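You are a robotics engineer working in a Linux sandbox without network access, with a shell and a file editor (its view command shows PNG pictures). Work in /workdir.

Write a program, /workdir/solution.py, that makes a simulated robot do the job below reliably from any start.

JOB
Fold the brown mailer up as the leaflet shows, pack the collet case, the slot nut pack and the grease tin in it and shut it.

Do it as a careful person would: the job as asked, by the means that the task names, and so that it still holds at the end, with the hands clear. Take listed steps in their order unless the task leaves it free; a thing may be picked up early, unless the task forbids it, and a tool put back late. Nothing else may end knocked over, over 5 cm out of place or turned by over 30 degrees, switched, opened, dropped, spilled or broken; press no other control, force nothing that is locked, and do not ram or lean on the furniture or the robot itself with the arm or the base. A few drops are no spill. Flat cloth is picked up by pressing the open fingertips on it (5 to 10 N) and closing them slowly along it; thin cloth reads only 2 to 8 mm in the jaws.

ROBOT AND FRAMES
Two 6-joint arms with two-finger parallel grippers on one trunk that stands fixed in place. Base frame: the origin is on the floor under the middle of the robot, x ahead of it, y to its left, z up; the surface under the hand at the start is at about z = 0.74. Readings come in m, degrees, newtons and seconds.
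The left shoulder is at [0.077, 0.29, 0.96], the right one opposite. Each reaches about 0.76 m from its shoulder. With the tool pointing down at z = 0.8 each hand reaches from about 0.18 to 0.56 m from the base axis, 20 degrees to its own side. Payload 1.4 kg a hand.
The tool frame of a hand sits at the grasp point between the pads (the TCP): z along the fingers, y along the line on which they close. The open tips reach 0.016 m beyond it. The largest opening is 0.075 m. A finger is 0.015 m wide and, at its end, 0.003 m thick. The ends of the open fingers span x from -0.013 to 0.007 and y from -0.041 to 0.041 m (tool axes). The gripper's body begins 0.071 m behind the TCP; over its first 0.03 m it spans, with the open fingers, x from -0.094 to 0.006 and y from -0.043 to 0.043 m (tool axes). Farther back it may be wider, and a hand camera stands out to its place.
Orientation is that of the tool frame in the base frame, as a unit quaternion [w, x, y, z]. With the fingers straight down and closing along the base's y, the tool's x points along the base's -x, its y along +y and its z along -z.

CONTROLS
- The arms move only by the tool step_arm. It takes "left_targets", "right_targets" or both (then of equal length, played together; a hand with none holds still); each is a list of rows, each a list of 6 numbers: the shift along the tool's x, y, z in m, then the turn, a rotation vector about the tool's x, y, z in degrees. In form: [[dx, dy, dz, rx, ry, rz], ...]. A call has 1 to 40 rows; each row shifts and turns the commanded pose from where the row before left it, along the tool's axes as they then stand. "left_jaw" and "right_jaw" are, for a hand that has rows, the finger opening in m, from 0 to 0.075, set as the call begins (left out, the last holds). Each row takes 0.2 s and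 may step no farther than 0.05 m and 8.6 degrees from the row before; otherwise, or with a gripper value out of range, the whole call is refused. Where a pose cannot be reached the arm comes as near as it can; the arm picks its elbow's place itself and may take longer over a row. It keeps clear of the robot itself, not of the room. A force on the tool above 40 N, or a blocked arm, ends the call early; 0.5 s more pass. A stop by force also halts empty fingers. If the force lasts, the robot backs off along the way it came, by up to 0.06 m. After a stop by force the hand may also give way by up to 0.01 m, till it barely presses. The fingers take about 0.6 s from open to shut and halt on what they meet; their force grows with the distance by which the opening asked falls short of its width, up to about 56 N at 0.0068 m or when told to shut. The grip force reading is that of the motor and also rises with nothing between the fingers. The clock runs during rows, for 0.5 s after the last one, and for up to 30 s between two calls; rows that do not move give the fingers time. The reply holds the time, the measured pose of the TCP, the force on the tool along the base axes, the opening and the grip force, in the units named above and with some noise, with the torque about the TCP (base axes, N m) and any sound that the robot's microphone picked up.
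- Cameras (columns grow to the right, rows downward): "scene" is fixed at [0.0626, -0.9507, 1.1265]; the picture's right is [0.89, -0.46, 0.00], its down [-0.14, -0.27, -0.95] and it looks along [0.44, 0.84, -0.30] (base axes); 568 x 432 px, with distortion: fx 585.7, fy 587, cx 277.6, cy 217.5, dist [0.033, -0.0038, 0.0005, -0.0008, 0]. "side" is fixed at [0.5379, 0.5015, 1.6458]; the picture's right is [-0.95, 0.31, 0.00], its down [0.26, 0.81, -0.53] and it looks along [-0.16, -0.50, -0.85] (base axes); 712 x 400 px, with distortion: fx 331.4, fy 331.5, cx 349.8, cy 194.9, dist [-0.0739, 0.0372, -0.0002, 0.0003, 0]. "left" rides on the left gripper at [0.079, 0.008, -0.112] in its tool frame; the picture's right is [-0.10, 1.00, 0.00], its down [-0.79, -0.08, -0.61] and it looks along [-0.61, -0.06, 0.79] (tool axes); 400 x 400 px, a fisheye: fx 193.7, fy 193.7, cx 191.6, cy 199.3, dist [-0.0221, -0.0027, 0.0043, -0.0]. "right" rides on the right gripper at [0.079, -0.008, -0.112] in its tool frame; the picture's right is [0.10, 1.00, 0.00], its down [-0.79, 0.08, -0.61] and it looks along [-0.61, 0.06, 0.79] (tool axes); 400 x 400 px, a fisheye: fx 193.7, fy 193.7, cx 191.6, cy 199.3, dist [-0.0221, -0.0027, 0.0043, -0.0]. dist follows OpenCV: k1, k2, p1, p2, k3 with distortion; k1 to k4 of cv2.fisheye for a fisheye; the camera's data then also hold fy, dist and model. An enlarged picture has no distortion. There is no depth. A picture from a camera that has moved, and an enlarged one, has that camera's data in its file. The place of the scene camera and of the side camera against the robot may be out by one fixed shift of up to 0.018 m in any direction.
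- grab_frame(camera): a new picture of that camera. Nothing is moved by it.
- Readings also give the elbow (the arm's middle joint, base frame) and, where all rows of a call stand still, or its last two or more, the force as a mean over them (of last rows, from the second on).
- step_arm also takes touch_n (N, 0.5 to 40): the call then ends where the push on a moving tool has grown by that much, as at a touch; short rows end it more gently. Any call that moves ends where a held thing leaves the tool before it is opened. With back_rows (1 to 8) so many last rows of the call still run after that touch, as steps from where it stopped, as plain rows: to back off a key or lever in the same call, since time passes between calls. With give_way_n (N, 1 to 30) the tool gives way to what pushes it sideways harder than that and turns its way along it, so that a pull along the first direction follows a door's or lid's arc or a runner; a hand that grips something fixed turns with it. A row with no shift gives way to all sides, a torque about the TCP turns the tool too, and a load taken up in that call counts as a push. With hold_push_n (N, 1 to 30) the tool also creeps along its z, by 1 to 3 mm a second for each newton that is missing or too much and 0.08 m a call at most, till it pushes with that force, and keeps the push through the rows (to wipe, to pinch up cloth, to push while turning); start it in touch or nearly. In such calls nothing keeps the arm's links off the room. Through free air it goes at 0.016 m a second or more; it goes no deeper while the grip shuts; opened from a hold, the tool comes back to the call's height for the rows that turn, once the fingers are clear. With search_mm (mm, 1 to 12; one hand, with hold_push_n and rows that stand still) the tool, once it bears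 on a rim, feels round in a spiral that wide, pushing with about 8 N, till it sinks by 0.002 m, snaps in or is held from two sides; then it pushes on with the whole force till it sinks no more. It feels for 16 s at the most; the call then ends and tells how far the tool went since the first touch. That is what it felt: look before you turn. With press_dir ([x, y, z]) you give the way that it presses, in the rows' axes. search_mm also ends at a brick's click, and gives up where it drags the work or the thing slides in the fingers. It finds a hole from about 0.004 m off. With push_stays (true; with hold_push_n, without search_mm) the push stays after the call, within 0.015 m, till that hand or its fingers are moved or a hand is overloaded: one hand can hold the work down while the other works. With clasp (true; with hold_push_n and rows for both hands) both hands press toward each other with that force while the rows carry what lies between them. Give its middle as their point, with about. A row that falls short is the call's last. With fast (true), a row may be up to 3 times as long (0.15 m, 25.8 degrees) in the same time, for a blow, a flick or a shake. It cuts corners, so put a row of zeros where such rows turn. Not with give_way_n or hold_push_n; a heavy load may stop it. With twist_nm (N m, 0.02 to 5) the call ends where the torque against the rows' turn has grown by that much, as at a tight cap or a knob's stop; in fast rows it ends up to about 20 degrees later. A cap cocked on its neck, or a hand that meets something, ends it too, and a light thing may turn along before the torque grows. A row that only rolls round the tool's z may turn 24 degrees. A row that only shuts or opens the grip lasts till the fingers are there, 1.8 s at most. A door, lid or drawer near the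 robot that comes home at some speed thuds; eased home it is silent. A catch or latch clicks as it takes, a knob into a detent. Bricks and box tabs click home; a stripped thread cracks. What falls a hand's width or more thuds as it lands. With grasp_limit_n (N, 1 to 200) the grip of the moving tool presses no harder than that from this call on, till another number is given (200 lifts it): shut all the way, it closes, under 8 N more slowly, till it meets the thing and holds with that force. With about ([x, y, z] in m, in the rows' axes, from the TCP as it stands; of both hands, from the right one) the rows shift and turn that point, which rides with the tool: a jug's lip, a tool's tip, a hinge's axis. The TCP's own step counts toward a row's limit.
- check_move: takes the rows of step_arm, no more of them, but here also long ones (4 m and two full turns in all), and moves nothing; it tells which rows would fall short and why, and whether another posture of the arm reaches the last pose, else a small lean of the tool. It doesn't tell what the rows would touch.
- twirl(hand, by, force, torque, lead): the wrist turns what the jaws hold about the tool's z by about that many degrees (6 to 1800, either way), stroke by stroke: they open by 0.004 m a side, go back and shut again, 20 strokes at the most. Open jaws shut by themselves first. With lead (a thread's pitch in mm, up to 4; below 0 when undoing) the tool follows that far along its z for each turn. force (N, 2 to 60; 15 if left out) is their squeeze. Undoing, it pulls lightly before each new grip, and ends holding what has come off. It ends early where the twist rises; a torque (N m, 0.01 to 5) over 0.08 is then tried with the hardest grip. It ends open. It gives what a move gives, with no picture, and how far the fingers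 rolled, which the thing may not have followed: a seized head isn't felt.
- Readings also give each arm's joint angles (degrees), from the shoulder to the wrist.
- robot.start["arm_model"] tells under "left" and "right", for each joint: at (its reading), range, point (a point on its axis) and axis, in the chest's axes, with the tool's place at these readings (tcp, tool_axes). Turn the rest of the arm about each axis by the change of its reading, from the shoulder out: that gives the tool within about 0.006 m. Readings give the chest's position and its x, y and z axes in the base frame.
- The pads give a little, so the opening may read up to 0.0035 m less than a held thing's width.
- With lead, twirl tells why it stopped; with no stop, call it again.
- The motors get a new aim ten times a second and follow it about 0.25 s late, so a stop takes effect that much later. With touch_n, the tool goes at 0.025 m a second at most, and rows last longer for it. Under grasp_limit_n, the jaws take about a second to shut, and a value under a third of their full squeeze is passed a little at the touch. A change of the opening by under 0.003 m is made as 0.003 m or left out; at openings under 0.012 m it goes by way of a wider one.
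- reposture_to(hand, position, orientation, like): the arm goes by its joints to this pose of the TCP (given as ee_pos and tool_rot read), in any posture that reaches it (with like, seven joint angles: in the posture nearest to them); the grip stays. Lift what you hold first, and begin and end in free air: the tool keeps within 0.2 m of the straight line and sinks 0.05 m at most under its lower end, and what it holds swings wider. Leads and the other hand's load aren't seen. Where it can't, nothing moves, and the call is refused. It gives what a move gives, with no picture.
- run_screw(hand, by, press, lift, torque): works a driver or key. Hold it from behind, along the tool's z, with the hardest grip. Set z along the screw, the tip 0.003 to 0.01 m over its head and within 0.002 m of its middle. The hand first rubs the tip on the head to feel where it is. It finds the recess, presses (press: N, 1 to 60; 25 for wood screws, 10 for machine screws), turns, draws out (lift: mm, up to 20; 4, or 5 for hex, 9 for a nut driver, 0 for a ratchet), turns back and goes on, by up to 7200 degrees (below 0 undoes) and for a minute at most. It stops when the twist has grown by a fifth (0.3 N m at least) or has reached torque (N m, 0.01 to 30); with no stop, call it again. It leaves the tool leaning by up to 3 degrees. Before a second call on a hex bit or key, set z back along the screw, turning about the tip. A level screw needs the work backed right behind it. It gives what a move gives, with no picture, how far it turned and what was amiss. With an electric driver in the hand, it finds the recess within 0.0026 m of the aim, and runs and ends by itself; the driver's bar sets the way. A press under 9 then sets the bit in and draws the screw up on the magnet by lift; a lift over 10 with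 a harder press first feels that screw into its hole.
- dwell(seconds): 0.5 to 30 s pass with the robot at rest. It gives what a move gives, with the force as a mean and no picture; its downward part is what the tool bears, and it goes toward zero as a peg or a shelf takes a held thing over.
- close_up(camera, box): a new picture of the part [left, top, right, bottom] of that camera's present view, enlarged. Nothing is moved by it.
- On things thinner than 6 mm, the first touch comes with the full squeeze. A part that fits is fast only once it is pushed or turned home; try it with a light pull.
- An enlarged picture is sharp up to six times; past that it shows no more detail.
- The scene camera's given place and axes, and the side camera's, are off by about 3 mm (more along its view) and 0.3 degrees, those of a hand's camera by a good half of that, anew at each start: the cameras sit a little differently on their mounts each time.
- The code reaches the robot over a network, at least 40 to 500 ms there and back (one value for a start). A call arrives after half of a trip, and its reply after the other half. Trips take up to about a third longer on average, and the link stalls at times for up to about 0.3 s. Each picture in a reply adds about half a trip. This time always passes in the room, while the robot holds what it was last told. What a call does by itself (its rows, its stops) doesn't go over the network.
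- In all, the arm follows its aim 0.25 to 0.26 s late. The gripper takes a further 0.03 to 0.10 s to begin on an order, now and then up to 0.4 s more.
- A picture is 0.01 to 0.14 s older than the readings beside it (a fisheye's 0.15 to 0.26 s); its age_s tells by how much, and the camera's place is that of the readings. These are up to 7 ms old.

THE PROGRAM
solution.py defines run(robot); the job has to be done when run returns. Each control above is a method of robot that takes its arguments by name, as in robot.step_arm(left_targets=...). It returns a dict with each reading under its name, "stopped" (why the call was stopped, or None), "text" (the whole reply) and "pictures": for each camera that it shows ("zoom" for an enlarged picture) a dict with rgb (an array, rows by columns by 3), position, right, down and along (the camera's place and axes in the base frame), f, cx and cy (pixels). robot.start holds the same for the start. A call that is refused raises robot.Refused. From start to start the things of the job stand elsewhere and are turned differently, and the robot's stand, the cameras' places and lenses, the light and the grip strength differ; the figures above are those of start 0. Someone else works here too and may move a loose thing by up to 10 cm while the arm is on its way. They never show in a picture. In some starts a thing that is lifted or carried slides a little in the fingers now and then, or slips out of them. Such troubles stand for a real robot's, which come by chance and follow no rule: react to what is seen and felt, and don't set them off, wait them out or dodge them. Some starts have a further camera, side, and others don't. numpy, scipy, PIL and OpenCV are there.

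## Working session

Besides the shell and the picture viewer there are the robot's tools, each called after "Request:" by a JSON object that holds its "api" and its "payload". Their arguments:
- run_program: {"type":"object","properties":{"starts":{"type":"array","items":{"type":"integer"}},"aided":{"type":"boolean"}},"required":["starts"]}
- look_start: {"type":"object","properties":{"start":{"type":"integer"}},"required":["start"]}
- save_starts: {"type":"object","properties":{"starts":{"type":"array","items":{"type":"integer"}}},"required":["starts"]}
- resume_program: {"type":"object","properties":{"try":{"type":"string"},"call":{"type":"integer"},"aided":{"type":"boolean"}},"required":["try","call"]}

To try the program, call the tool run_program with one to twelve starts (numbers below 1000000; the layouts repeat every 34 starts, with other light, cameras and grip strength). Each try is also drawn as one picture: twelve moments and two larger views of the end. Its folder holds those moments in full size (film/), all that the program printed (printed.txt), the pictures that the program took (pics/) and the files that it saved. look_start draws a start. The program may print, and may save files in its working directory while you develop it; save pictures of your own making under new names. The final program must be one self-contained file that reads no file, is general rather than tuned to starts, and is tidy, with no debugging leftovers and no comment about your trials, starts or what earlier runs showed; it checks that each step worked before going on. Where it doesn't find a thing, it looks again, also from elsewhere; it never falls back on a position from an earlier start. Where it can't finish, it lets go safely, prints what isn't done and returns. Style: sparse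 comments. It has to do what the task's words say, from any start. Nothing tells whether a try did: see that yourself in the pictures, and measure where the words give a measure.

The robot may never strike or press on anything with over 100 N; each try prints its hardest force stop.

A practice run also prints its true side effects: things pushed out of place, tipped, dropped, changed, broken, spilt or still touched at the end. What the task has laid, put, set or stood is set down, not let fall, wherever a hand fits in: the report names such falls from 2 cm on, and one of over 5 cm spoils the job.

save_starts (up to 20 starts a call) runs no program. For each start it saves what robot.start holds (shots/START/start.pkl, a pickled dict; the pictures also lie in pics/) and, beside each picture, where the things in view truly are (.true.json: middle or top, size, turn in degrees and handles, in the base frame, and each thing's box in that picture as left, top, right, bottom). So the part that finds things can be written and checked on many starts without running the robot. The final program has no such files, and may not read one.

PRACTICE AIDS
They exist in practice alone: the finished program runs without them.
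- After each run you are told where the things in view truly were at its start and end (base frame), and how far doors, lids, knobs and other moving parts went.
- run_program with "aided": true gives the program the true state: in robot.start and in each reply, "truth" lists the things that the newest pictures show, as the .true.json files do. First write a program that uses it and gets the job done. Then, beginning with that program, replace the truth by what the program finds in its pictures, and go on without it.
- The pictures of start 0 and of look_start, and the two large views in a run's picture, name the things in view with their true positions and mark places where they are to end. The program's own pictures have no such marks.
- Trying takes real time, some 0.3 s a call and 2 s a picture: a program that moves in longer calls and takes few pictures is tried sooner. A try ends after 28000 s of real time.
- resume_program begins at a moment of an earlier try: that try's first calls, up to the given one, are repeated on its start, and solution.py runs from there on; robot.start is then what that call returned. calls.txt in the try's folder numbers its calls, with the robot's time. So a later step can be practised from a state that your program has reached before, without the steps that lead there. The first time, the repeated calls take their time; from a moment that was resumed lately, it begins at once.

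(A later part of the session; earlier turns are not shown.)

```bash
cd /workdir; cat src/f_move.py src/h_pack.py src/j_main.py
```

```text
# ---------------------------------------------------------------- making room and bringing the mailer round
DIP = 26
BITE = 11
# Places on the flat mailer's edge that a fingertip can push, with the edge's outward direction.
EDGES = [(s * u, v, 90 - s * (90 - normal)) for s in (1, -1) for u, v, normal in (
    (204.2, 0, 0), (140, 76, 0), (140, -76, 0), (125.8, 171, 0), (128, 95.5, 60), (128, -95.5, -60), (104, 196.7, 70),
    (50, -106.6, -90), (40, 257.3, 90))]
# Where the fingers come low while folding.
LANES = [(s * u, v) for s in (1, -1) for u, v in ((235, -25), (235, 35), (170, -75), (170, 60), (160, 170), (0, 260), (110, 260))]


def clasps():
    """Pairs of edge places that face each other, with the direction from the first to the second and the edges' own."""
    for *a, out_a in EDGES:
        for *b, out_b in EDGES:
            way = np.degrees(np.arctan2(b[1] - a[1], b[0] - a[0]))
            skews = wrap(A([out_a + 180, out_b]) - way)
            if abs(skews).max() < 24 and a != b:
                yield A([(*a, 0), (*b, 0)]), way, skews


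def distance_to(states, spots):
    """For each cell of the table, how far it is from the mailer in these states and from fingers at these spots."""
    free = np.ones(GRID.shape[:2], 'u1')
    for state in states:
        for outline in np.split(rims(state)[0], CUTS):
            cv2.fillPoly(free, [cells(outline)[:, ::-1].copy()], 0)
    for spot in spots:
        cv2.circle(free, cells(spot)[::-1].tolist(), 35 // CELL, 0, -1)
    return cv2.distanceTransform(free, cv2.DIST_L2, 5) * CELL


class Station:
    """Where the mailer may lie for a step: ranges of x and y, and spheres round it (u, v, z, radius) that must clear the room."""

    def __init__(self, bench, xs, ys, outposts, wish):
        self.bench, self.outposts = bench, A(outposts, float)
        self.xs, self.ys = np.maximum(xs, bench.near + 85), np.minimum(ys, bench.left - 250)
        places = [A([x, y, -90]) for x in np.linspace(*self.xs, 5) for y in np.linspace(*self.ys, 12)]
        self.goal = max(places, key=lambda place: self.room(place) - np.linalg.norm((place[:2] - wish[:2]) * (.3, .06)))

    def room(self, state):
        centres = self.outposts[:, :3] @ Rz(state[2]).T + (*state[:2], 0)
        return min((self.bench.room(centres) - self.outposts[:, 3]).min(), 22)

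    def suits(self, state):
        x, y, yaw = state[:3]
        return (self.xs[0] - 5 < x < self.xs[1] + 9 and self.ys[0] - 18 < y < self.ys[1] + 10 and abs(yaw + 90) < 4.5
                and self.room(state) > self.room(self.goal) - 9)


class Mover(Job):
    def find(self, thing, arm=None):
        """Make sure where a thing lies: from where the arm stands, else in the last views, else by looking around."""
        def seen(views):
            if thing.refine(views, allowed):
                return True
            thing.search(views, allowed)
            return thing.refine(views, allowed)

        last, allowed = thing.place, self.bench.on_table(GRID) & (self.bench.off_leaflet(GRID) > 5)
        if seen([self.look(arm)] if arm else self.views):
            return
        targets = [(x, y, 0) for y in (-250, 300, 0, -450) for x in (400, 520)]
        for target in targets if last is None else [last, *targets]:
            hand = self.left if target[1] > self.centre[1] else self.right
            poses = [self.sight(hand, target, *sight) for sight in SIGHTS]
            pose = max(poses, key=lambda pose: min(self.ease(hand, pose, floor=60), 25))
            if self.ease(hand, pose, floor=60) > 10:
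                self.travel({self.other(hand): self.rest(self.other(hand))})
                self.travel({hand: pose}, rest=2)
                if seen([self.look(hand)]):
                    return
        raise Trouble(f'the {thing.name} is not to be found')

    def grasp(self, thing, place, heading, dip, height=0, push=0):
        """Jaws across a thing, the camera toward `heading`; the tool point is the middle of its underside."""
        R = askew(heading - 90, 0, heading, dip)
        at = TIP + R.T @ Rz(heading) @ A([(-15 - thing.berth[1]) * dip / DIP, 0, BITE - thing.size[2]])
        return Pose(place + UP * height, R, at, -push * UP)

    def grasp_ease(self, arm, thing, place, heading, dip):
        others = [other for other in self.things if other is not thing and other.place is not None]
        low = self.ease(arm, self.grasp(thing, place, heading, dip), jaw=thing.size[1] + 22, things=others)
        return low if low < 0 else min(low, self.ease(arm, self.grasp(thing, place, heading, dip, 60)))

    def best_grasp(self, thing, dips, arms):
        """The arm, heading and dip that take a thing most freely, and how freely."""
        headings = range(60, 301, 20) if thing.round else (thing.yaw % 360, (thing.yaw + 180) % 360)
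        options = [(arm, heading, dip) for arm in arms for heading in headings for dip in dips]
        ease, _, best = max((min(self.grasp_ease(arm, thing, thing.place, heading, dip), 22) - abs(dip - DIP) / 12 - abs(heading - 180) / 90
                             + arm.side * (thing.place[1] - 30) / 80, -k, (arm, heading, dip)) for k, (arm, heading, dip) in enumerate(options))
        return best, self.grasp_ease(best[0], thing, thing.place, *best[1:])

    def holds(self, arm, thing):
        return thing.size[1] - 4 < arm.width < thing.size[1] + 3

    def carry(self, arm, thing, *waypoints, **options):
        if self.holds(arm, thing):
            self.rig.move(arm, *waypoints, **options)
        if not self.holds(arm, thing):
            raise Trouble(f'the {thing.name} is not in the hand')

    def pick_up(self, thing, dips, arms, height):
        """Look at a thing from close by, take it and lift it; returns arm, heading and dip, or None if no grasp is free."""
        for _ in range(8):
            (arm, heading, dip), ease = self.best_grasp(thing, dips, arms)
            if ease < 3:
                return None
            place, yaw, opening = thing.place, thing.yaw, thing.size[1] + 22
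            self.travel({self.other(arm): self.rest(self.other(arm))})
            self.travel({arm: self.grasp(thing, place, heading, dip, 60)}, {arm: opening}, rest=2)
            self.find(thing, arm)
            turn = 0 if thing.round else wrap(2 * (thing.yaw - yaw)) / 2
            if np.linalg.norm(thing.place - place) > 15 or abs(turn) > 15:
                continue
            place, heading = thing.place, heading + turn
            with suppress(Trouble):
                self.rig.move(arm, self.grasp(thing, place, heading, dip, 28), speed=60, rest=0)
                self.rig.settle(arm)
                self.rig.move(arm, self.grasp(thing, place, heading, dip), speed=30)
                self.rig.grip(arm, thing.size[1] - 4.5, 5)
                self.carry(arm, thing, self.grasp(thing, place, heading, dip, height), speed=60)
                return arm, heading, dip
            self.rig.grip(arm, 75)
            self.rig.move(arm, self.grasp(thing, place, heading, dip, 70), speed=60, rest=2)
            self.find(thing, arm)
        raise Trouble(f'the {thing.name} cannot be picked up')

    def put_down(self, arm, thing, dip):
        """Lower a thing to the table where it is, if the hand still has it, and lift the hand."""
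        at, (p, R) = self.grasp(thing, UP, 0, dip).at, arm.pose(arm.goal)
        thing.place, thing.yaw = (p + R @ at) * (1, 1, 0), np.degrees(np.arctan2(R[1, 0], R[0, 0]))
        if self.holds(arm, thing):
            low = Pose(thing.place, R, at)
            with suppress(Trouble):
                self.rig.move(arm, low, Pose(thing.place, R, at, -3 * UP), speed=25)
            self.rig.move(arm, low, jaw=thing.size[1] + 16, rest=3)
        self.rig.move(arm, Pose(thing.place + UP * 60, R, at), speed=60, rest=2)

    def park(self, thing, now, later):
        """Set a thing down where it is out of the way now and, if it can be, later as well."""
        held = self.pick_up(thing, (DIP, 38, 12, 0, -15), self.arms, 40)
        if not held:
            raise Trouble(f'the {thing.name} is out of reach')
        arm, heading, dip = held
        start, apart = thing.place, np.full(now.shape, 130.)
        for other in self.things:
            if other is not thing and other.place is not None:
                apart = np.minimum(apart, np.linalg.norm(GRID - other.place, axis=2))
        merit = np.minimum(later, 75) + apart / 3 - np.linalg.norm(GRID - start, axis=2) / 25 + np.minimum(self.bench.room(GRID), 130) / 6
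        merit[(now < thing.radius + 18) | (apart < 85) | ~self.bench.on_table(GRID, thing.radius + 15)] = -np.inf
        spots, merit = GRID[::4, ::4].reshape(-1, 3), merit[::4, ::4].ravel()
        order = np.argsort(-merit)[:np.isfinite(merit).sum()]
        choices = ((spot, turn, bow) for spot in spots[order] for turn in (180, 180 - 35 * arm.side, 180 - 70 * arm.side, 180 + 35 * arm.side)
                   if min(self.grasp_ease(arm, thing, spot, turn, d) for d in (dip, DIP)) > 14 for bow in (0, 50, 100))
        for spot, turn, bow in choices:
            way = [self.grasp(thing, start + (spot - start) * s - ALONG * bow * sin(180 * s ** .6), heading + (turn - heading) * s, dip, 40)
                   for s in np.linspace(0, 1, 10)[1:]]
            if min(self.ease(arm, pose, jaw=thing.size[1]) for pose in way) > 2 and self.bench.room(A([pose.place for pose in way])).min() > thing.radius:
                break
        else:
            spot, turn, way = start, heading, [self.grasp(thing, start, heading, dip, 40)]
        with suppress(Trouble):
            self.carry(arm, thing, *way, self.grasp(thing, spot, turn, dip, 12), speed=90, rest=0)
        self.put_down(arm, thing, dip)
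        self.find(thing, arm)
        if spot is start:
            raise Trouble(f'there is no room to put the {thing.name} aside')

    def clear(self, now, later):
        """Move aside whatever lies in the area needed now; True if anything had to be moved."""
        moved = False
        for _ in range(8):
            blocking = [thing for thing in self.things if now[tuple(cells(thing.place))] < thing.radius + 6]
            if not blocking:
                return moved
            self.park(max(blocking, key=lambda thing: self.best_grasp(thing, (DIP, 12), self.arms)[1]), now, later)
            moved = True
        raise Trouble('the things cannot be got out of the way')

    def span(self):
        """Jaw opening for sliding the mailer: narrower once the lid stands, to keep the hands off its wings."""
        return 44 if self.angles['back'] > 30 else 75

    def pad(self, arm, clasp, state, dip, gap=0, height=0, down=0., squeeze=0., pull=NO_FORCE):
        """The outer finger's pad against the flat mailer's edge."""
        (spots, way, skews), axes, k = clasp, Rz(state[2]), self.arms.index(arm)
        R = Rz(skews[k]) @ askew(way + 90 + 90 * arm.side, np.degrees(9.2 / self.span()), way - 90, dip)
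        inward = arm.side * unit(spots[1] - spots[0])
        place = (*state[:2], height) + axes @ (spots[k] - inward * gap)
        return Pose(place, axes @ R, fingertip(R, -inward, self.span()), axes @ inward * squeeze + pull - down * UP)

    def stroke(self, clasp, path):
        """How far along a path this clasp can take the mailer, and each hand's dip."""
        def reach(arm, dip):
            for k, state in enumerate(path):
                pose = self.pad(arm, clasp, state, dip, 8)
                if abs(wrap(state[2] + clasp[1] + 90)) > 48 or not self.bench.on_table(pose.place, 12) or self.ease(arm, pose) < 9:
                    return k
            return len(path)

        best = [max((reach(arm, dip), -dip) for dip in (3, 14, 26)) for arm in self.arms]
        return min(best)[0] - 1, [-dip for _, dip in best]

    def routes(self, goal):
        """Ways to the goal on which the mailer clears the leaflet and the wall, the shortest first."""
        def middle(state):
            return A([*(state[:2] + (Rz(state[2]) @ MIDDLE)[:2]), state[2]])

        def room(path):
            return min(self.bench.room(outline @ Rz(yaw).T + (x, y, 0)).min() for x, y, yaw in path)

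        outline, start, end = rims(flat(0, 0, 0))[0][::4], middle(self.state), middle(goal)
        end[2] = start[2] + wrap(end[2] - start[2])
        turns = [start[:2], end[:2], *((x, end[1] + y) for x in np.minimum((400, 440), self.bench.wall - 238) for y in (-40, 0, 40, 80, 120))]
        ways = [[start, end], *([start, (*turn, start[2]), (*turn, end[2]), end] for turn in turns)]
        ways += [[start, (*turn, (start[2] + end[2]) / 2), end] for turn in turns[2:]]
        paths = []
        for way in map(A, ways):
            path = [start]
            for a, b in zip(way, way[1:]):
                path += list(np.linspace(a, b, 1 + int(np.ceil(np.linalg.norm((b - a) / (25, 25, 7)))))[1:])
            paths.append(A([(*(point[:2] - (Rz(point[2]) @ MIDDLE)[:2]), point[2]) for point in path]))
        least = min(room(paths[0][[0, -1]]) - 2, 10)
        return sorted((path for path in paths if room(path) > least), key=len)

    def plan(self, goal):
        """The strokes that bring the mailer to its goal: each a clasp, the dips and a path."""
        plans = []
        for path in self.routes(goal):
            strokes = []
            while len(path) > 1:
                _, (steps, dips), clasp = max(((found[0] - abs(clasp[2]).max() / 10 - 5 * self.slips.count(clasp[0].tolist()) + 3 * (found[0] == len(path) - 1), found, clasp) for clasp in clasps()
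                                               for found in [self.stroke(clasp, path)]), key=lambda choice: (choice[1][0] > 0, choice[0]))
                if steps < 1:
                    break
                strokes.append((clasp, dips, path[:steps + 1]))
                path = path[steps:]
            else:
                plans.append(strokes)
                if len(strokes) == 1 or len(plans) == 3:
                    break
        if not plans:
            raise Trouble('the mailer cannot be brought within reach')
        return min(plans, key=len)

    def drag(self, clasp, dips, path):
        """Clasp the flat mailer between two finger pads and slide it along a path."""
        def hands(state, *how, pulls=(NO_FORCE, NO_FORCE)):
            return {arm: self.pad(arm, clasp, state, dip, *how, pull=pull) for arm, dip, pull in zip(self.arms, dips, pulls)}

        def through(*stages, **options):
            return self.rig.lines({arm: [stage[arm] for stage in stages] for arm in self.arms}, **options)

        here, end = path[0], path[-1]
        self.travel(hands(here, 9, 45), {arm: self.span() for arm in self.arms})
        through(hands(here, 9, 10), rest=0)
        through(hands(here, 9, 0), hands(here, 9, 0, 3), speed=25)
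        through(hands(here, 0, 0, 3, 2), hands(here, 0, 0, 2, 6), speed=25)
        for k, (a, b) in enumerate(zip(path, path[1:])):
            tips = [arm.point(pose.at) for arm, pose in hands(a).items()]
            tell(self, f'span {np.linalg.norm(tips[1] - tips[0]) - np.linalg.norm(clasp[0][1] - clasp[0][0]):.0f} z {tips[0][2]:.1f} {tips[1][2]:.1f}') if k < 2 else 0
            if np.linalg.norm(tips[1] - tips[0]) < np.linalg.norm(clasp[0][1] - clasp[0][0]) - 32:
                raise Trouble('a finger slips off the edge')
            steps = (*(b - a)[:2], 0) + clasp[0] @ (Rz(b[2]) - Rz(a[2])).T
            through(hands(b, 0, 0, 1, 6, pulls=[.8 * step / (np.linalg.norm(step) + 2) for step in steps]), speed=60, rest=0)
            self.locate(np.r_[b, self.state[3:]])
        through(hands(end, 0, 0, .8, 5), hands(end, 0, 2, 0, 1), hands(end, 10, 4), hands(end, 14, 45), speed=50)

    def choose_stations(self):
        """Where the mailer is to lie while its long walls are raised, for its ears and sides, and for packing."""
        first = Station(self.bench, (376, 388), (20, 75), ((126, 202, 86, 22), (235, 60, 20, 10), (140, 105, 0, 5), (77, 257, 0, 0)), (384, 35))
        second = Station(self.bench, (362, 386), (20, 135), ((274, 85, 58, 22), (304, 37, 47, 22), (326, 22, 41, 22)), first.goal)
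        third = Station(self.bench, (390, 394), (20, 70), ((228, 23, 72, 22), (283, 73, 176, 26)), (392, 35))
        self.stations = first, second, third

    def square_up(self, station):
        """Slide the mailer, one or both long walls raised, by the ends of its flat sides."""
        def slide():
            count = 2 + int(np.linalg.norm((self.state[:3] - station.goal) / (25, 25, 7)))
            self.drag((A([(-204.2, 0, 0), (204.2, 0, 0)]), 0, (0, 0)), (3, 3), np.linspace(self.state[:3], station.goal, count))

        if all(abs(self.angles['outer' + end]) + abs(self.angles['top' + end] + self.angles['inner' + end]) < 7 for end in 'LR'):
            self.attempt('squaring the mailer up', slide, {wall: (self.angles[wall], 4) for wall in ('back', 'front')},
                         lambda: station.suits(self.state), 2, needed=False)

    def arrange(self):
        """Bring the mailer before the robot with its lid away from it, and put the things out of the way."""
        self.choose_stations()
        goal, second = (station.goal for station in self.stations[:2])
        lanes = [(x, y, 0) + Rz(yaw) @ (u, v, 0) for x, y, yaw in (goal, second) for u, v in LANES]
        for _ in range(20):
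            for thing in self.things:
                self.find(thing)
            if self.stations[0].suits(self.state):
                self.work_area = distance_to([self.state, flat(*second)], lanes)
                if not self.clear(self.work_area, self.work_area):
                    return
                self.inspect()
                continue
            strokes = self.plan(goal)
            areas = [([flat(*state) for state in path], [self.pad(arm, clasp, state, 0, 8).place for state in path for arm in self.arms])
                     for clasp, _, path in strokes]
            later = distance_to(sum((area[0] for area in areas), [flat(*second)]), sum((area[1] for area in areas), lanes))
            if self.clear(distance_to(*areas[0]), later):
                self.inspect()
                continue
            clasp, dips, path = strokes[0]
            try:
                self.drag(clasp, dips, path)
            except Trouble as trouble:
                print(f'sliding the mailer: {trouble}')
                self.back_off()
            self.inspect()
            if (abs(wrap(self.state[:3] - path[-1])) > (20, 20, 8)).any():
                self.slips.append(clasp[0].tolist())
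        raise Trouble('the mailer cannot be brought into place')


# ---------------------------------------------------------------- packing
class Packer(Folder):
    def over_berth(self, thing, height, u=None, back=0, push=0):
        R = self.axes @ Ry(thing.tilt) @ askew(180, 0, -90, DIP)
        place = self.centre + self.axes @ (thing.berth[0] if u is None else u, thing.berth[1] - back, height)
        return Pose(place, R, self.grasp(thing, place, 0, DIP).at, -push * UP)

    def stow(self, thing):
        """Fetch a thing and set it down in its berth."""
        held = self.pick_up(thing, (DIP,), self.arms, 45)
        if not held:
            return self.park(thing, self.work_area, self.work_area)
        rig, arm, floor = self.rig, held[0], 3 + thing.size[1] / 2 * abs(sin(thing.tilt))
        try:
            self.travel({arm: self.over_berth(thing, 50, -190 * arm.side, 12)})
            self.carry(arm, thing, self.over_berth(thing, 78, -160 * arm.side, 12), self.over_berth(thing, 76, back=12),
                       self.over_berth(thing, 62, back=3), self.over_berth(thing, 40), speed=70)
        except Trouble as trouble:
            print(f'carrying the {thing.name}: {trouble}')
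            with suppress(Trouble):
                rig.move(arm, self.over_berth(thing, 80, -190 * arm.side, 12), speed=60)
            self.put_down(arm, thing, DIP)
            return self.find(thing, arm)
        with suppress(Trouble):
            rig.settle(arm)
            rig.move(arm, self.over_berth(thing, floor + 10), speed=50, rest=0)
            rig.move(arm, self.over_berth(thing, floor), self.over_berth(thing, floor, push=3), speed=25)
        tell(self, 'down', arm, self.over_berth(thing, 0).at * [1, arm.side, 1])
        rig.move(arm, self.over_berth(thing, floor), jaw=thing.size[1] + 6, rest=3)
        rig.move(arm, self.over_berth(thing, 40), self.over_berth(thing, 70, back=8), speed=60, rest=0)
        rig.move(arm, self.over_berth(thing, 90, -190 * arm.side, 20))
        thing.place = None

    def pack(self):
        for thing in self.things:
            self.attempt(f'packing the {thing.name}', lambda: self.stow(thing), None, lambda: thing.place is None, 5)
            tell(self, str(where(self)))


def run(robot):
    job = Closer(robot)
    steps = {'finding the mailer': job.survey, 'bringing it into place': job.arrange, 'raising the front wall': job.fold_front,
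             'raising the back wall': job.fold_back, 'folding the ears in': job.fold_ears, 'rolling the side walls in': job.fold_sides,
             'packing the things': job.pack, 'shutting the lid': job.shut}
    try:
        for what, step in list(steps.items()):
            step()
            del steps[what]
        print('The mailer is folded, packed and shut.')
    except (Trouble, robot.Refused) as trouble:
        print(f'Stopped: {trouble}. Not done: {", ".join(steps)}.')
        with suppress(Trouble, robot.Refused):
            job.back_off()
```

```bash
cd /workdir; cat src/g_fold.py
```

```text
# ---------------------------------------------------------------- folding
# Card springs back, so walls and ears are bent to their stop at 140 degrees and held there for a while.
# Front wall, its ear, skew of the fingers, push, downward push.
FRONT_ROLL = ((0, 35, 6, 0, 0), (40, 34, 22, 0, 0), (70, 26, 42, 0, 0), (100, 6, 56, 0, 0), (120, 0, 58, 0, 0), (145, -3, 58, 0, 3))
# Back wall, lid, its wing, skew of the fingers, push, downward push.
BACK_ROLL = ((0, 0, 33, 20, 0, 0), (25, 3, 25, 5, 2, 0), (60, 4, 15, -15, 2, 0), (84, 4, 5, -23, 1.5, 0), (84, 4, 5, -23, 1, 3.5))
BACK_OVER = ((100, 4, 0, -27, 1, 4), (115, 2, -3, -27, 0, 4), (128, 3, -5, -27, 0, 4), (141, 4, -5, -27, 0, 5))
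# Outer wall, wall top, inner wall, tilt and dip of the hand, jaw, push, reach along the inner wall, inward pull.
SIDE_SWEEP = ((8, 0, 0, 54, 9, 0, 0, 33, 0), (25, 5, 5, 54, 12, 0, .5, 33, 0), (45, 10, 6, 48, 22, 0, 1, 33, 0),
              (70, 16, 8, 33, 32, 12, 1, 33, 0), (90, 20, 10, 20, 36, 26, 1.5, 33, 0), (90, 38, 17, 12, 38, 50, 3, 28, 0))
SIDE_CREASE = ((90, 66, 17, 8, 38, 60, 3.5, 26, 1.4), (90, 82, 22, 4, 38, 60, 4, 28, 1.8), (90, 80, 20, 4, 38, 60, 2, 28, 1.8))
SIDE_ROLL = ((90, 86, 42, 0, 38, 60, 3.5, 34, 1.5), (90, 88, 58, 0, 36, 56, 3, 42, 1))
SIDE = 'outer', 'top', 'inner'


def partway(stages, angle):
    """The stage at which the first column has this angle, and the stages that follow it."""
    return A([np.interp(angle, A(stages)[:, 0], column) for column in A(stages).T]), [stage for stage in stages if stage[0] > angle + 5]


class Folder(Mover):
    def hold(self, arm, u, v, R, force=14, over=45):
        """Press the card to the table with shut fingertips."""
        def pose(height, push=0):
            return self.at(arm, (u, v, height), R, CORNER, -push * UP)

        self.travel({arm: pose(over)}, {arm: 0})
        self.rig.move(arm, pose(14), rest=0)
        self.rig.move(arm, pose(3), pose(3, 3), pose(3, force), speed=25)
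        tell(self, f'hold {u} {v} {force}', arm, CORNER)

    def hold_base(self, arm):
        self.hold(arm, -24, 3, lean(188, 44, 183), 11, 85)

    def leave_base(self, arm):
        self.shift(arm, (0, 0, 40), (-60, 0, 50), (-90, 0, 10), rest=0)

    def prise(self, arm, edge, length, turn, dip, angle, moment=110, press=6, jaw=75, give=12):
        """Lift a flat flap by friction, one pad pushing on its free edge while the other finger just clears the card."""
        edge = A([*edge, 0.])
        crease = edge + ALONG * length

        def lying(gap, height=0, inward=0, down=0):
            return self.at(arm, edge - ALONG * gap + UP * height, R, at, ALONG * inward - UP * down)

        def arc(a, radius=length, press=0., torque=0.):
            out, up = UP * sin(a) - ALONG * cos(a), UP * cos(a) + ALONG * sin(a)
            return self.at(arm, crease + out * radius, R, at, torque * up - press * out)

        def lift(angles):
            self.rig.move(arm, *(arc(a, length, press, moment / length * min(1, a / give)) for a in angles), speed=40)
            along, _, up = self.local(arm, at) - crease
            tell(self, f'prised {np.degrees(np.arctan2(up, -along)):.0f} r{np.hypot(along, up):.0f}/{length}', arm, at)
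            return np.degrees(np.arctan2(up, -along)), np.hypot(along, up)

        for clearance in (9.5, 6, 14):
            R = Rz(turn) @ askew(180, np.degrees(clearance / jaw), -90, dip)
            at = fingertip(R, -ALONG, jaw)
            self.travel({arm: lying(12, 35)}, {arm: jaw})
            self.rig.move(arm, lying(12, 10), rest=0)
            self.rig.move(arm, lying(12), lying(11, 0, 0, 3.5), lying(0, 0, 2, 3.5), lying(0, 0, press + 1, 3), speed=25)
            now, radius = lift((8, 16, 24))
            if radius > length - 13:
                break
            self.rig.move(arm, arc(35, radius), lying(12, 35), speed=50)
        else:
            raise Trouble('the finger slips off the edge')
        now, radius = lift(np.arange(32, angle + 1, 8))
        if angle - 16 < now < angle - 3:
            now, radius = lift([2 * angle - now])
        self.rig.move(arm, arc(now - 3), arc(now - 10, length + 16), arc(now - 10, length + 36), speed=40)
        tell(self, 'let go')
        if now > angle + 9:
            raise Trouble('the finger slips off the edge')

    def fork(self, panel, angles, spot, skew, push=0, down=0):
        """The left jaws on both faces of a flap, the fingers turned by `skew` in its plane."""
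        pose = self.on_panel(self.left, panel, angles, (*spot, 0), aim((cos(skew), sin(skew), 0), A([0, -1, 0])), TIP, UP * push)
        pose.push -= UP * down
        return pose

    def wing_fork(self, back, lid, wing, *how):
        return self.fork('wingL', {'back': back, 'lid': lid, 'wingL': wing}, (-102, 160), *how)

    def ear_fork(self, front, ear, *how):
        return self.fork('front earL', {'front': front, 'front earL': ear}, (-108, -79), *how)

    def pinch(self, fork, wall):
        """Slip one finger under a raised flap and shut the other on it."""
        def pose(out, height):
            return Pose(fork.place + self.axes @ (-out, 0, height), fork.R)

        rig, arm = self.rig, self.left
        self.travel({arm: pose(40, 30)}, {arm: np.interp(wall, (0, 25), (24, 40))})
        rig.move(arm, pose(40, 3.5), speed=40)
        rig.settle(arm)
        rig.move(arm, pose(0, 3), speed=40)
        rig.grip(arm, 0)
        tell(self, 'shut', arm)
        self.still_pinched(arm)

    def still_pinched(self, arm):
        if not 1 < arm.width < 5:
            raise Trouble('the card is not between the fingers')

    def raise_front(self):
        """Take the front wall by its left ear and roll it up."""
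        rig, (L, R), front = self.rig, self.arms, max(self.angles['front'], 0)
        start, stages = partway(FRONT_ROLL, front * (front > 6))
        self.hold(R, -30, 15, lean(185, 38, 185), 14)
        if front + self.angles['front earL'] < 20:
            self.prise(L, (-140, -75), 50, 0, 3, 40, 55, 4.5)
        self.pinch(self.ear_fork(*start), front)
        rig.move(L, *(self.ear_fork(*stage) for stage in stages), speed=50)
        tell(self, 'over', L)
        self.still_pinched(L)
        rig.wait(16)
        rig.move(L, self.ear_fork(110, 0, 58), self.ear_fork(86, 0, 58), speed=50)
        rig.grip(L, 30)
        self.shift(L, (-35, 0, 55))
        self.shift(R, UP * 45, rest=0)
        tell(self, 'out')

    def raise_back(self):
        """Take the lid by its left wing and roll it up, and the back wall with it."""
        rig, (L, R), back = self.rig, self.arms, max(self.angles['back'], 0)
        start, stages = partway(BACK_ROLL, back * (back > 6))
        if back < 10:
            self.hold(R, -45, 162, lean(232, 36, -80), 12)
            if self.angles['wingL'] < 20:
                self.prise(L, (-125.8, 168), 44, 0, 22, 40)
            self.pinch(self.wing_fork(*BACK_ROLL[0]), 0)
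            self.shift(R, UP * 80, rest=0)
        self.hold(R, -50, 0, lean(188, 45, 195), 14, 70)
        if back >= 10:
            self.pinch(self.wing_fork(back, self.angles['lid'], *start[2:4]), back)
        rig.move(L, *(self.wing_fork(*stage) for stage in stages), speed=50)
        tell(self, 'up', L)
        self.still_pinched(L)
        self.shift(R, (0, 0, 30), (-170, -20, 30), rest=0)
        rig.move(L, *(self.wing_fork(*stage) for stage in BACK_OVER), speed=50)
        tell(self, 'over', L)
        self.still_pinched(L)
        rig.wait(14)
        rig.move(L, self.wing_fork(120, 0, -5, -27, 0, 2), self.wing_fork(100, 0, -3, -27, 0, 1), self.wing_fork(88, -2, 0, -27), speed=50)
        rig.grip(L, 30)
        self.shift(L, (-60, -10, 25))
        tell(self, 'out')

    def fold_ear(self, arm, wall):
        """Push an ear round to its stop with the fingertips, so that it comes to rest near square."""
        s, name = (1 if wall == 'back' else -1), wall + ' earL'

        def pose(a, push=0., beyond=0, lift=0):
            late = np.clip((a - 30) / 50, 0, 1)
            turn, shift = panel_frames({wall: 82 + 8 * late, name: a})[name]
            if s > 0:
                R, at, radius = lean(230 - 10 * late, 50 + 5 * late, 302 + 8 * late), TIP + (1 - late) * A([7, 0, -16]), 49 - 13 * late
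            else:
                R, at, radius = lean(185, 45, 190), TIP, 36
            place = turn @ (-90 - radius - beyond, s * (75 - (4 - 2 * s) * late), -2 - 3 * late) + shift + UP * lift
            return self.at(arm, place, R, at, turn @ (push * A([.8 * (1 - late), -.4 * late, 0]) * (s > 0) + push * UP))

        gap = -3 if s > 0 else -20
        self.travel({arm: pose(gap, 0, 30, 60)}, {arm: 0})
        self.rig.move(arm, pose(gap, 0, 30), pose(gap, 0, 8), speed=60)
        self.rig.move(arm, pose(0, .5), pose(30, 1), *(pose(a, 1.5) for a in (60, 90, 115, 142)), speed=45)
        tell(self, 'ear', arm)
        self.rig.wait(8)
        self.rig.move(arm, pose(130), pose(100), pose(70), pose(60, 0, 40, 20), pose(60, 0, 50, 70), speed=60)
        tell(self, 'out')

    def hook(self, arm, u, v):
        """A fingertip behind the lid's wing."""
        R = lean(195, 66, 195)
        return self.at(arm, (u, v, 114), R, fingertip(R, A([0, 1, 0]), 75) * [0, 1, 1])

    def erect(self):
        """Folding the ears has leant both walls outward: nudge them upright again."""
        (L, R), poke = self.arms, lean(180, 25, 180)

        def stage(u, v, front, height=40):
            return self.hook(L, u, v), self.at(R, (-55, front, height), poke, fingertip(poke, A([0, -1, 0]), 50) * [0, 1, 1])

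        behind = np.interp(self.angles['back'], (55, 72), (160, 118))
        self.travel(dict(zip((L, R), stage(-165, behind, -82, 90))), {L: 75, R: 50})
        for stages in ([(-108, behind, -82), (-108, 50, -55)], [(-108, 75, -70), (-108, 100, -82), (-165, 100, -82, 90)]):
            self.rig.lines(dict(zip((L, R), zip(*(stage(*s) for s in stages)))), speed=60)
            tell(self, 'erect')

    def on_side(self, arm, outer, top, inner, R, jaw, push=0., reach=33, lift=0, finger=ALONG):
        """A fingertip on the outer face of a side's inner wall."""
        return self.on_panel(arm, 'innerL', {'outerL': outer, 'topL': top, 'innerL': inner}, (-153.1 - reach, -3, lift - 3),
                             R, fingertip(R, finger, jaw) * [0, 1, 1], UP * push, True)

    def side_angles(self, arm):
        """How far a side's outer wall is raised, and how far its inner wall is bent against that."""
        outer, top, inner = (self.angles[name + END[arm.side]] for name in SIDE)
        return A([outer, top + inner])

    def lift_side(self, arm):
        """Get one finger under a flat side and crease it up far enough for the shut fingers."""
        def scoop(outer, reach, lift=0, push=0):
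            top = max(outer / 10, bent * (outer > 10))
            return self.on_side(arm, outer, top, outer / 10, Rz(24) @ askew(180, 52, -90, 8), 32, push, reach, lift, -ALONG)

        raised, bent = self.side_angles(arm)
        if raised + bent < 14:
            self.prise(arm, (-204.2, 0), 54, 10, 8, 56, 125, 7, 52, 24)
        self.travel({arm: scoop(0, 72, 35)}, {arm: 32})
        self.rig.move(arm, scoop(0, 68, 14), scoop(0, 64, 6.5), speed=25)
        self.rig.settle(arm)
        self.rig.move(arm, scoop(0, 44, 6.5), scoop(3, 37, 1), speed=30)
        tip = scoop(0, 0).at * [1, arm.side, 1]
        tell(self, 'under', arm, tip)
        if self.local(arm, tip)[0] < -199:
            raise Trouble('the finger does not get under the side')
        self.rig.move(arm, scoop(20, 35, 0, 1), scoop(40, 35, 0, 1), scoop(60, 35, 0, 1), scoop(40, 35), scoop(20, 37), scoop(10, 70), speed=55)
        tell(self, 'scooped')

    def clamp(self, arm, u, z, down=0, v=3, ahead=0.):
        return self.at(arm, (u, v, z), askew(180, 0, -90, 38), TIP, down * A([0, ahead, -1]))

    def hold_wall(self, arm):
        """Grip a finished side wall and bear down on it."""
        self.travel({arm: self.clamp(arm, -90, 75)}, {arm: 34})
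        self.rig.move(arm, self.clamp(arm, -90, 14), speed=60)
        self.rig.move(arm, self.clamp(arm, -90, 14), jaw=3, rest=4)
        self.rig.move(arm, self.clamp(arm, -90, 14, 9), speed=30)
        tell(self, 'wall held', arm)

    def straddle(self, arm):
        """Bear on the card with open fingers, one on either side of a pair of ears."""
        self.travel({arm: self.clamp(arm, -95, 75, 0, 6)}, {arm: 44})
        self.rig.move(arm, self.clamp(arm, -95, 16, 0, 6), speed=60, rest=0)
        self.rig.move(arm, *(self.clamp(arm, -95, 6, push, 6) for push in (0, 3, 11)), speed=25)
        tell(self, 'straddle', arm)

    def hold_ears(self, arm, v):
        """Pinch the tips of both ears lightly and draw them down, which sets the front and back walls upright."""
        height = np.interp(min(self.angles['front'], self.angles['back']), (72, 81), (22, 15))
        self.let_go(arm, 0)
        self.rig.move(arm, self.clamp(arm, -95, 32, 0, v), self.clamp(arm, -94, height, 0, v), speed=60)
        self.rig.settle(arm)
        self.rig.move(arm, self.clamp(arm, -93, height, 0, v), jaw=0, rest=14, squeeze=8)
        tell(self, 'ears', arm)
        self.rig.move(arm, *(self.clamp(arm, -93, z, push, v) for z, push in ((height - 4, 3), (6, 7), (5, 10))), speed=25)
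        tell(self, 'ears held', arm)

    def set_walls(self, arm):
        """The first side needs the other hand to hold the long walls upright."""
        if arm is self.right:
            self.hold_ears(self.left, 6.5)

    @contextmanager
    def slack(self, arm):
        """Let the long walls of the first side open a little for a while, so that the wall top gets in between them."""
        rig, other = self.rig, self.left
        if arm is self.right:
            free = self.local(other)[2] + .44 * other.force[2]
            rig.move(other, self.clamp(other, -93, free - 2, 0, 6.5), self.clamp(other, -93, free + 3, 0, 6.5), speed=25, rest=2)
            tell(self, 'slack', other)
        yield
        if arm is self.right:
            rig.move(other, self.clamp(other, -93, 6, 3, 6.5), self.clamp(other, -93, 5, 8, 6.5), speed=25)
            tell(self, 'down', other)

    def let_go(self, arm, rise):
        self.shift(arm, UP)
        self.rig.grip(arm, 44, 3)
        if rise:
            self.shift(arm, (0, -rise / 8, rise), speed=80)

    def lock_side(self, arm, clicks, first):
        """Squeeze a rolled side together and push down until the pads slip, which drags both tabs home."""
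        rig, other = self.rig, self.other(arm)

        def stroke():
            rig.move(arm, self.clamp(arm, -89, 21), jaw=6.5, speed=30, rest=4)
            tell(self, f'shut {arm.squeeze}', arm)
            for limit in (17, 14, 12, 10, 9, 7.5):
                if arm.squeeze > 21:
                    rig.grip(arm, 12.5)
                    rig.move(arm, self.clamp(arm, -89, 21), jaw=0, speed=30, rest=8, squeeze=limit)
                    tell(self, f'eased {arm.squeeze}', arm)
            for push in range(10, 40, 4):
                if rig.clicks < clicks and 7 < arm.width < 11 and self.local(arm)[2] > 7 and arm.force[2] < 28:
                    rig.move(arm, self.clamp(arm, -89, 21 - push / 4, push, ahead=.25), speed=15)
                    tell(self, f'slid {push}', arm)

        with suppress(Trouble):
            rig.move(arm, self.clamp(arm, -80, 18), jaw=34, speed=30, rest=2)
        for v in (None, 2.5, 10.5, None, 6.5, None):
            with suppress(Trouble):
                stroke()
            missed = arm.width < 7
            with suppress(Trouble):
                rig.move(arm, self.clamp(arm, -89, max(self.local(arm)[2], 5)), speed=30)
            if rig.clicks >= clicks or missed:
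                break
            with suppress(Trouble):
                rig.move(arm, self.clamp(arm, -89, 21), jaw=12.5, speed=30, rest=2)
                if first and v:
                    self.hold_ears(other, v)
        with suppress(Trouble):
            rig.move(arm, self.clamp(arm, -89, 18), jaw=60, speed=30, rest=3)
        rig.move(arm, self.clamp(arm, -89, 75), speed=60)

    def catch_side(self, arm):
        """Take up a rolled side that has sprung open: one finger raises its outer wall, the other bends its inner wall down."""
        def pose(u, z, tilt, jaw):
            R = Ry(-tilt) @ askew(180, 0, -90, 34)
            return self.at(arm, (u, 0, z), R, fingertip(R, -ALONG, jaw) * [0, 1, 1])

        self.travel({arm: pose(-165, 70, 35, 70)}, {arm: 70})
        self.rig.move(arm, pose(-160, 36, 35, 70), pose(-97, 36, 35, 70), speed=60)
        tell(self, 'caught')
        for stage in ((-97, 34, 15, 50), (-97, 22, 0, 44)):
            self.rig.move(arm, pose(*stage), jaw=stage[3], speed=40)
            tell(self, 'caught')
        self.set_walls(arm)

    def sweep_side(self, arm, reached):
        """Sweep a side up with one fingertip and roll its inner wall over the ears."""
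        raised, bent = self.side_angles(arm)

        def pose(outer, top, inner, tilt, dip, jaw, push, reach, inward, lift=0):
            R = Rz(np.interp(outer, (25, 70), (24, 0))) @ Ry(-tilt) @ askew(180, 0, -90, dip)
            pose = self.on_side(arm, outer, max(top, (bent - inner) * (outer > 20)), inner, R, jaw, push, reach, lift)
            pose.push += self.axes @ ALONG * arm.side * inward
            return pose

        def through(stages):
            for stage in stages:
                self.rig.move(arm, pose(*stage), jaw=stage[5], speed=50, rest=0)
            tell(self, f'{stage}', arm, pose(*stage).at * [1, arm.side, 1])

        if raised > 25:
            start, stages = partway(SIDE_SWEEP[:-1], raised)
            self.travel({arm: pose(*start[:6], 0, 33, 0, -35)}, {arm: start[5]})
            through([start, *stages, SIDE_SWEEP[-1]])
        else:
            self.lift_side(arm)
            through([(8, 0, 0, 54, 9, 0, 0, 70, 0), *SIDE_SWEEP])
        reached((52, 15), (35, 20), (12, 10))
        self.set_walls(arm)
        with self.slack(arm):
            through(SIDE_CREASE)
        through(SIDE_ROLL)

    def roll_side(self, arm, clicks, expected):
        """Roll a side in and lock it while the other hand holds the far end; `expected` follows how far it has got."""
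        other, first, end = self.other(arm), arm is self.right, END[arm.side]

        def reached(*angles):
            expected.update(zip((name + end for name in SIDE), angles))

        reached(*((self.angles[name + end], doubt) for name, doubt in zip(SIDE, (10, 12, 2))))
        if first:
            expected.update({'back': (80, 6), 'front': (82, 6)})
            self.square_up(self.stations[1])
            self.keep_upright(75)
            self.straddle(other)
        else:
            self.hold_wall(other)
        if self.side_angles(arm).sum() > 135:
            self.catch_side(arm)
        else:
            self.sweep_side(arm, reached)
        reached((70, 20), (60, 20), (80, 25))
        try:
            self.lock_side(arm, clicks, first)
        finally:
            if self.rig.clicks >= clicks:
                reached((90, 2), (81, 0), (99, 0))
                expected.update({'back': (88, 4), 'front': (88, 4), 'front ear' + end: (90, 0), 'back ear' + end: (90, 0)})
        self.let_go(other, 75)
        tell(self, 'out')

    def carry_box(self, goal):
        """Both hands hold the side walls and slide the box."""
        def hands(*places, **options):
            self.rig.lines({arm: [self.clamp(arm, *place) for place in places] for arm in self.arms}, **options)

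        self.travel({arm: self.clamp(arm, -90, 75) for arm in self.arms}, {arm: 34 for arm in self.arms})
        hands((-90, 14), speed=60)
        hands((-90, 14), jaws={arm: 4 for arm in self.arms}, rest=4)
        self.locate(np.r_[goal, self.state[3:]])
        hands((-90, 15), speed=30, rest=2)
        hands((-90, 14), jaws={arm: 34 for arm in self.arms}, rest=4)
        hands((-90, 80), speed=60)

    def square_box(self):
        station = self.stations[2]
        self.attempt('squaring the box up', lambda: self.carry_box(station.goal), None, lambda: station.suits(self.state), 2, needed=False)

    def stand(self, least, *names):
        return all(self.angles[name] > least for name in names)

    def keep_upright(self, least):
        self.attempt('setting the walls upright', self.erect, {'back': (81, 6), 'front': (82, 6)},
                     lambda: self.stand(least, 'back', 'front'), 2, needed=False)

    def fold_front(self):
        self.attempt('raising the front wall', self.raise_front, {'front': (82, 12), 'front earL': (0, 10)}, lambda: self.stand(70, 'front'), 4)

    def fold_back(self):
        def step():
            self.square_up(self.stations[0])
            self.raise_back()

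        self.attempt('raising the back wall', step, {'back': (81, 12), 'lid': (0, 6), 'wingL': (0, 10)}, lambda: self.stand(70, 'back'), 4)

    def fold_ears(self):
        def unfolded(arm):
            return [wall for wall in ('back', 'front') if not self.stand(least - 4 * (wall == 'front'), f'{wall} ear{END[arm.side]}')]

        def step(arm):
            self.square_up(self.stations[1])
            self.hold_base(self.other(arm))
            for wall in unfolded(arm):
                self.fold_ear(arm, wall)
            self.leave_base(self.other(arm))

        for least in (75, 75, 70, 65):
            for arm in self.arms:
                expected = {'back': (74, 6), 'front': (77, 6), **{f'{wall} ear{END[arm.side]}': (82, 10) for wall in unfolded(arm)}}
                self.keep_upright(66)
                self.attempt('folding the ears in', lambda: step(arm), expected, lambda: not unfolded(arm), 1, needed=False)
            self.keep_upright(79)
            if not any(map(unfolded, self.arms)):
                return
        raise Trouble('the ears do not stay folded in')

    def fold_sides(self):
        for arm in (self.right, self.left):
            clicks, expected = self.rig.clicks + 2, {}
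            self.attempt('rolling a side wall in', lambda: self.roll_side(arm, clicks, expected), expected, lambda: self.rig.clicks >= clicks, 5)
        self.square_box()
```

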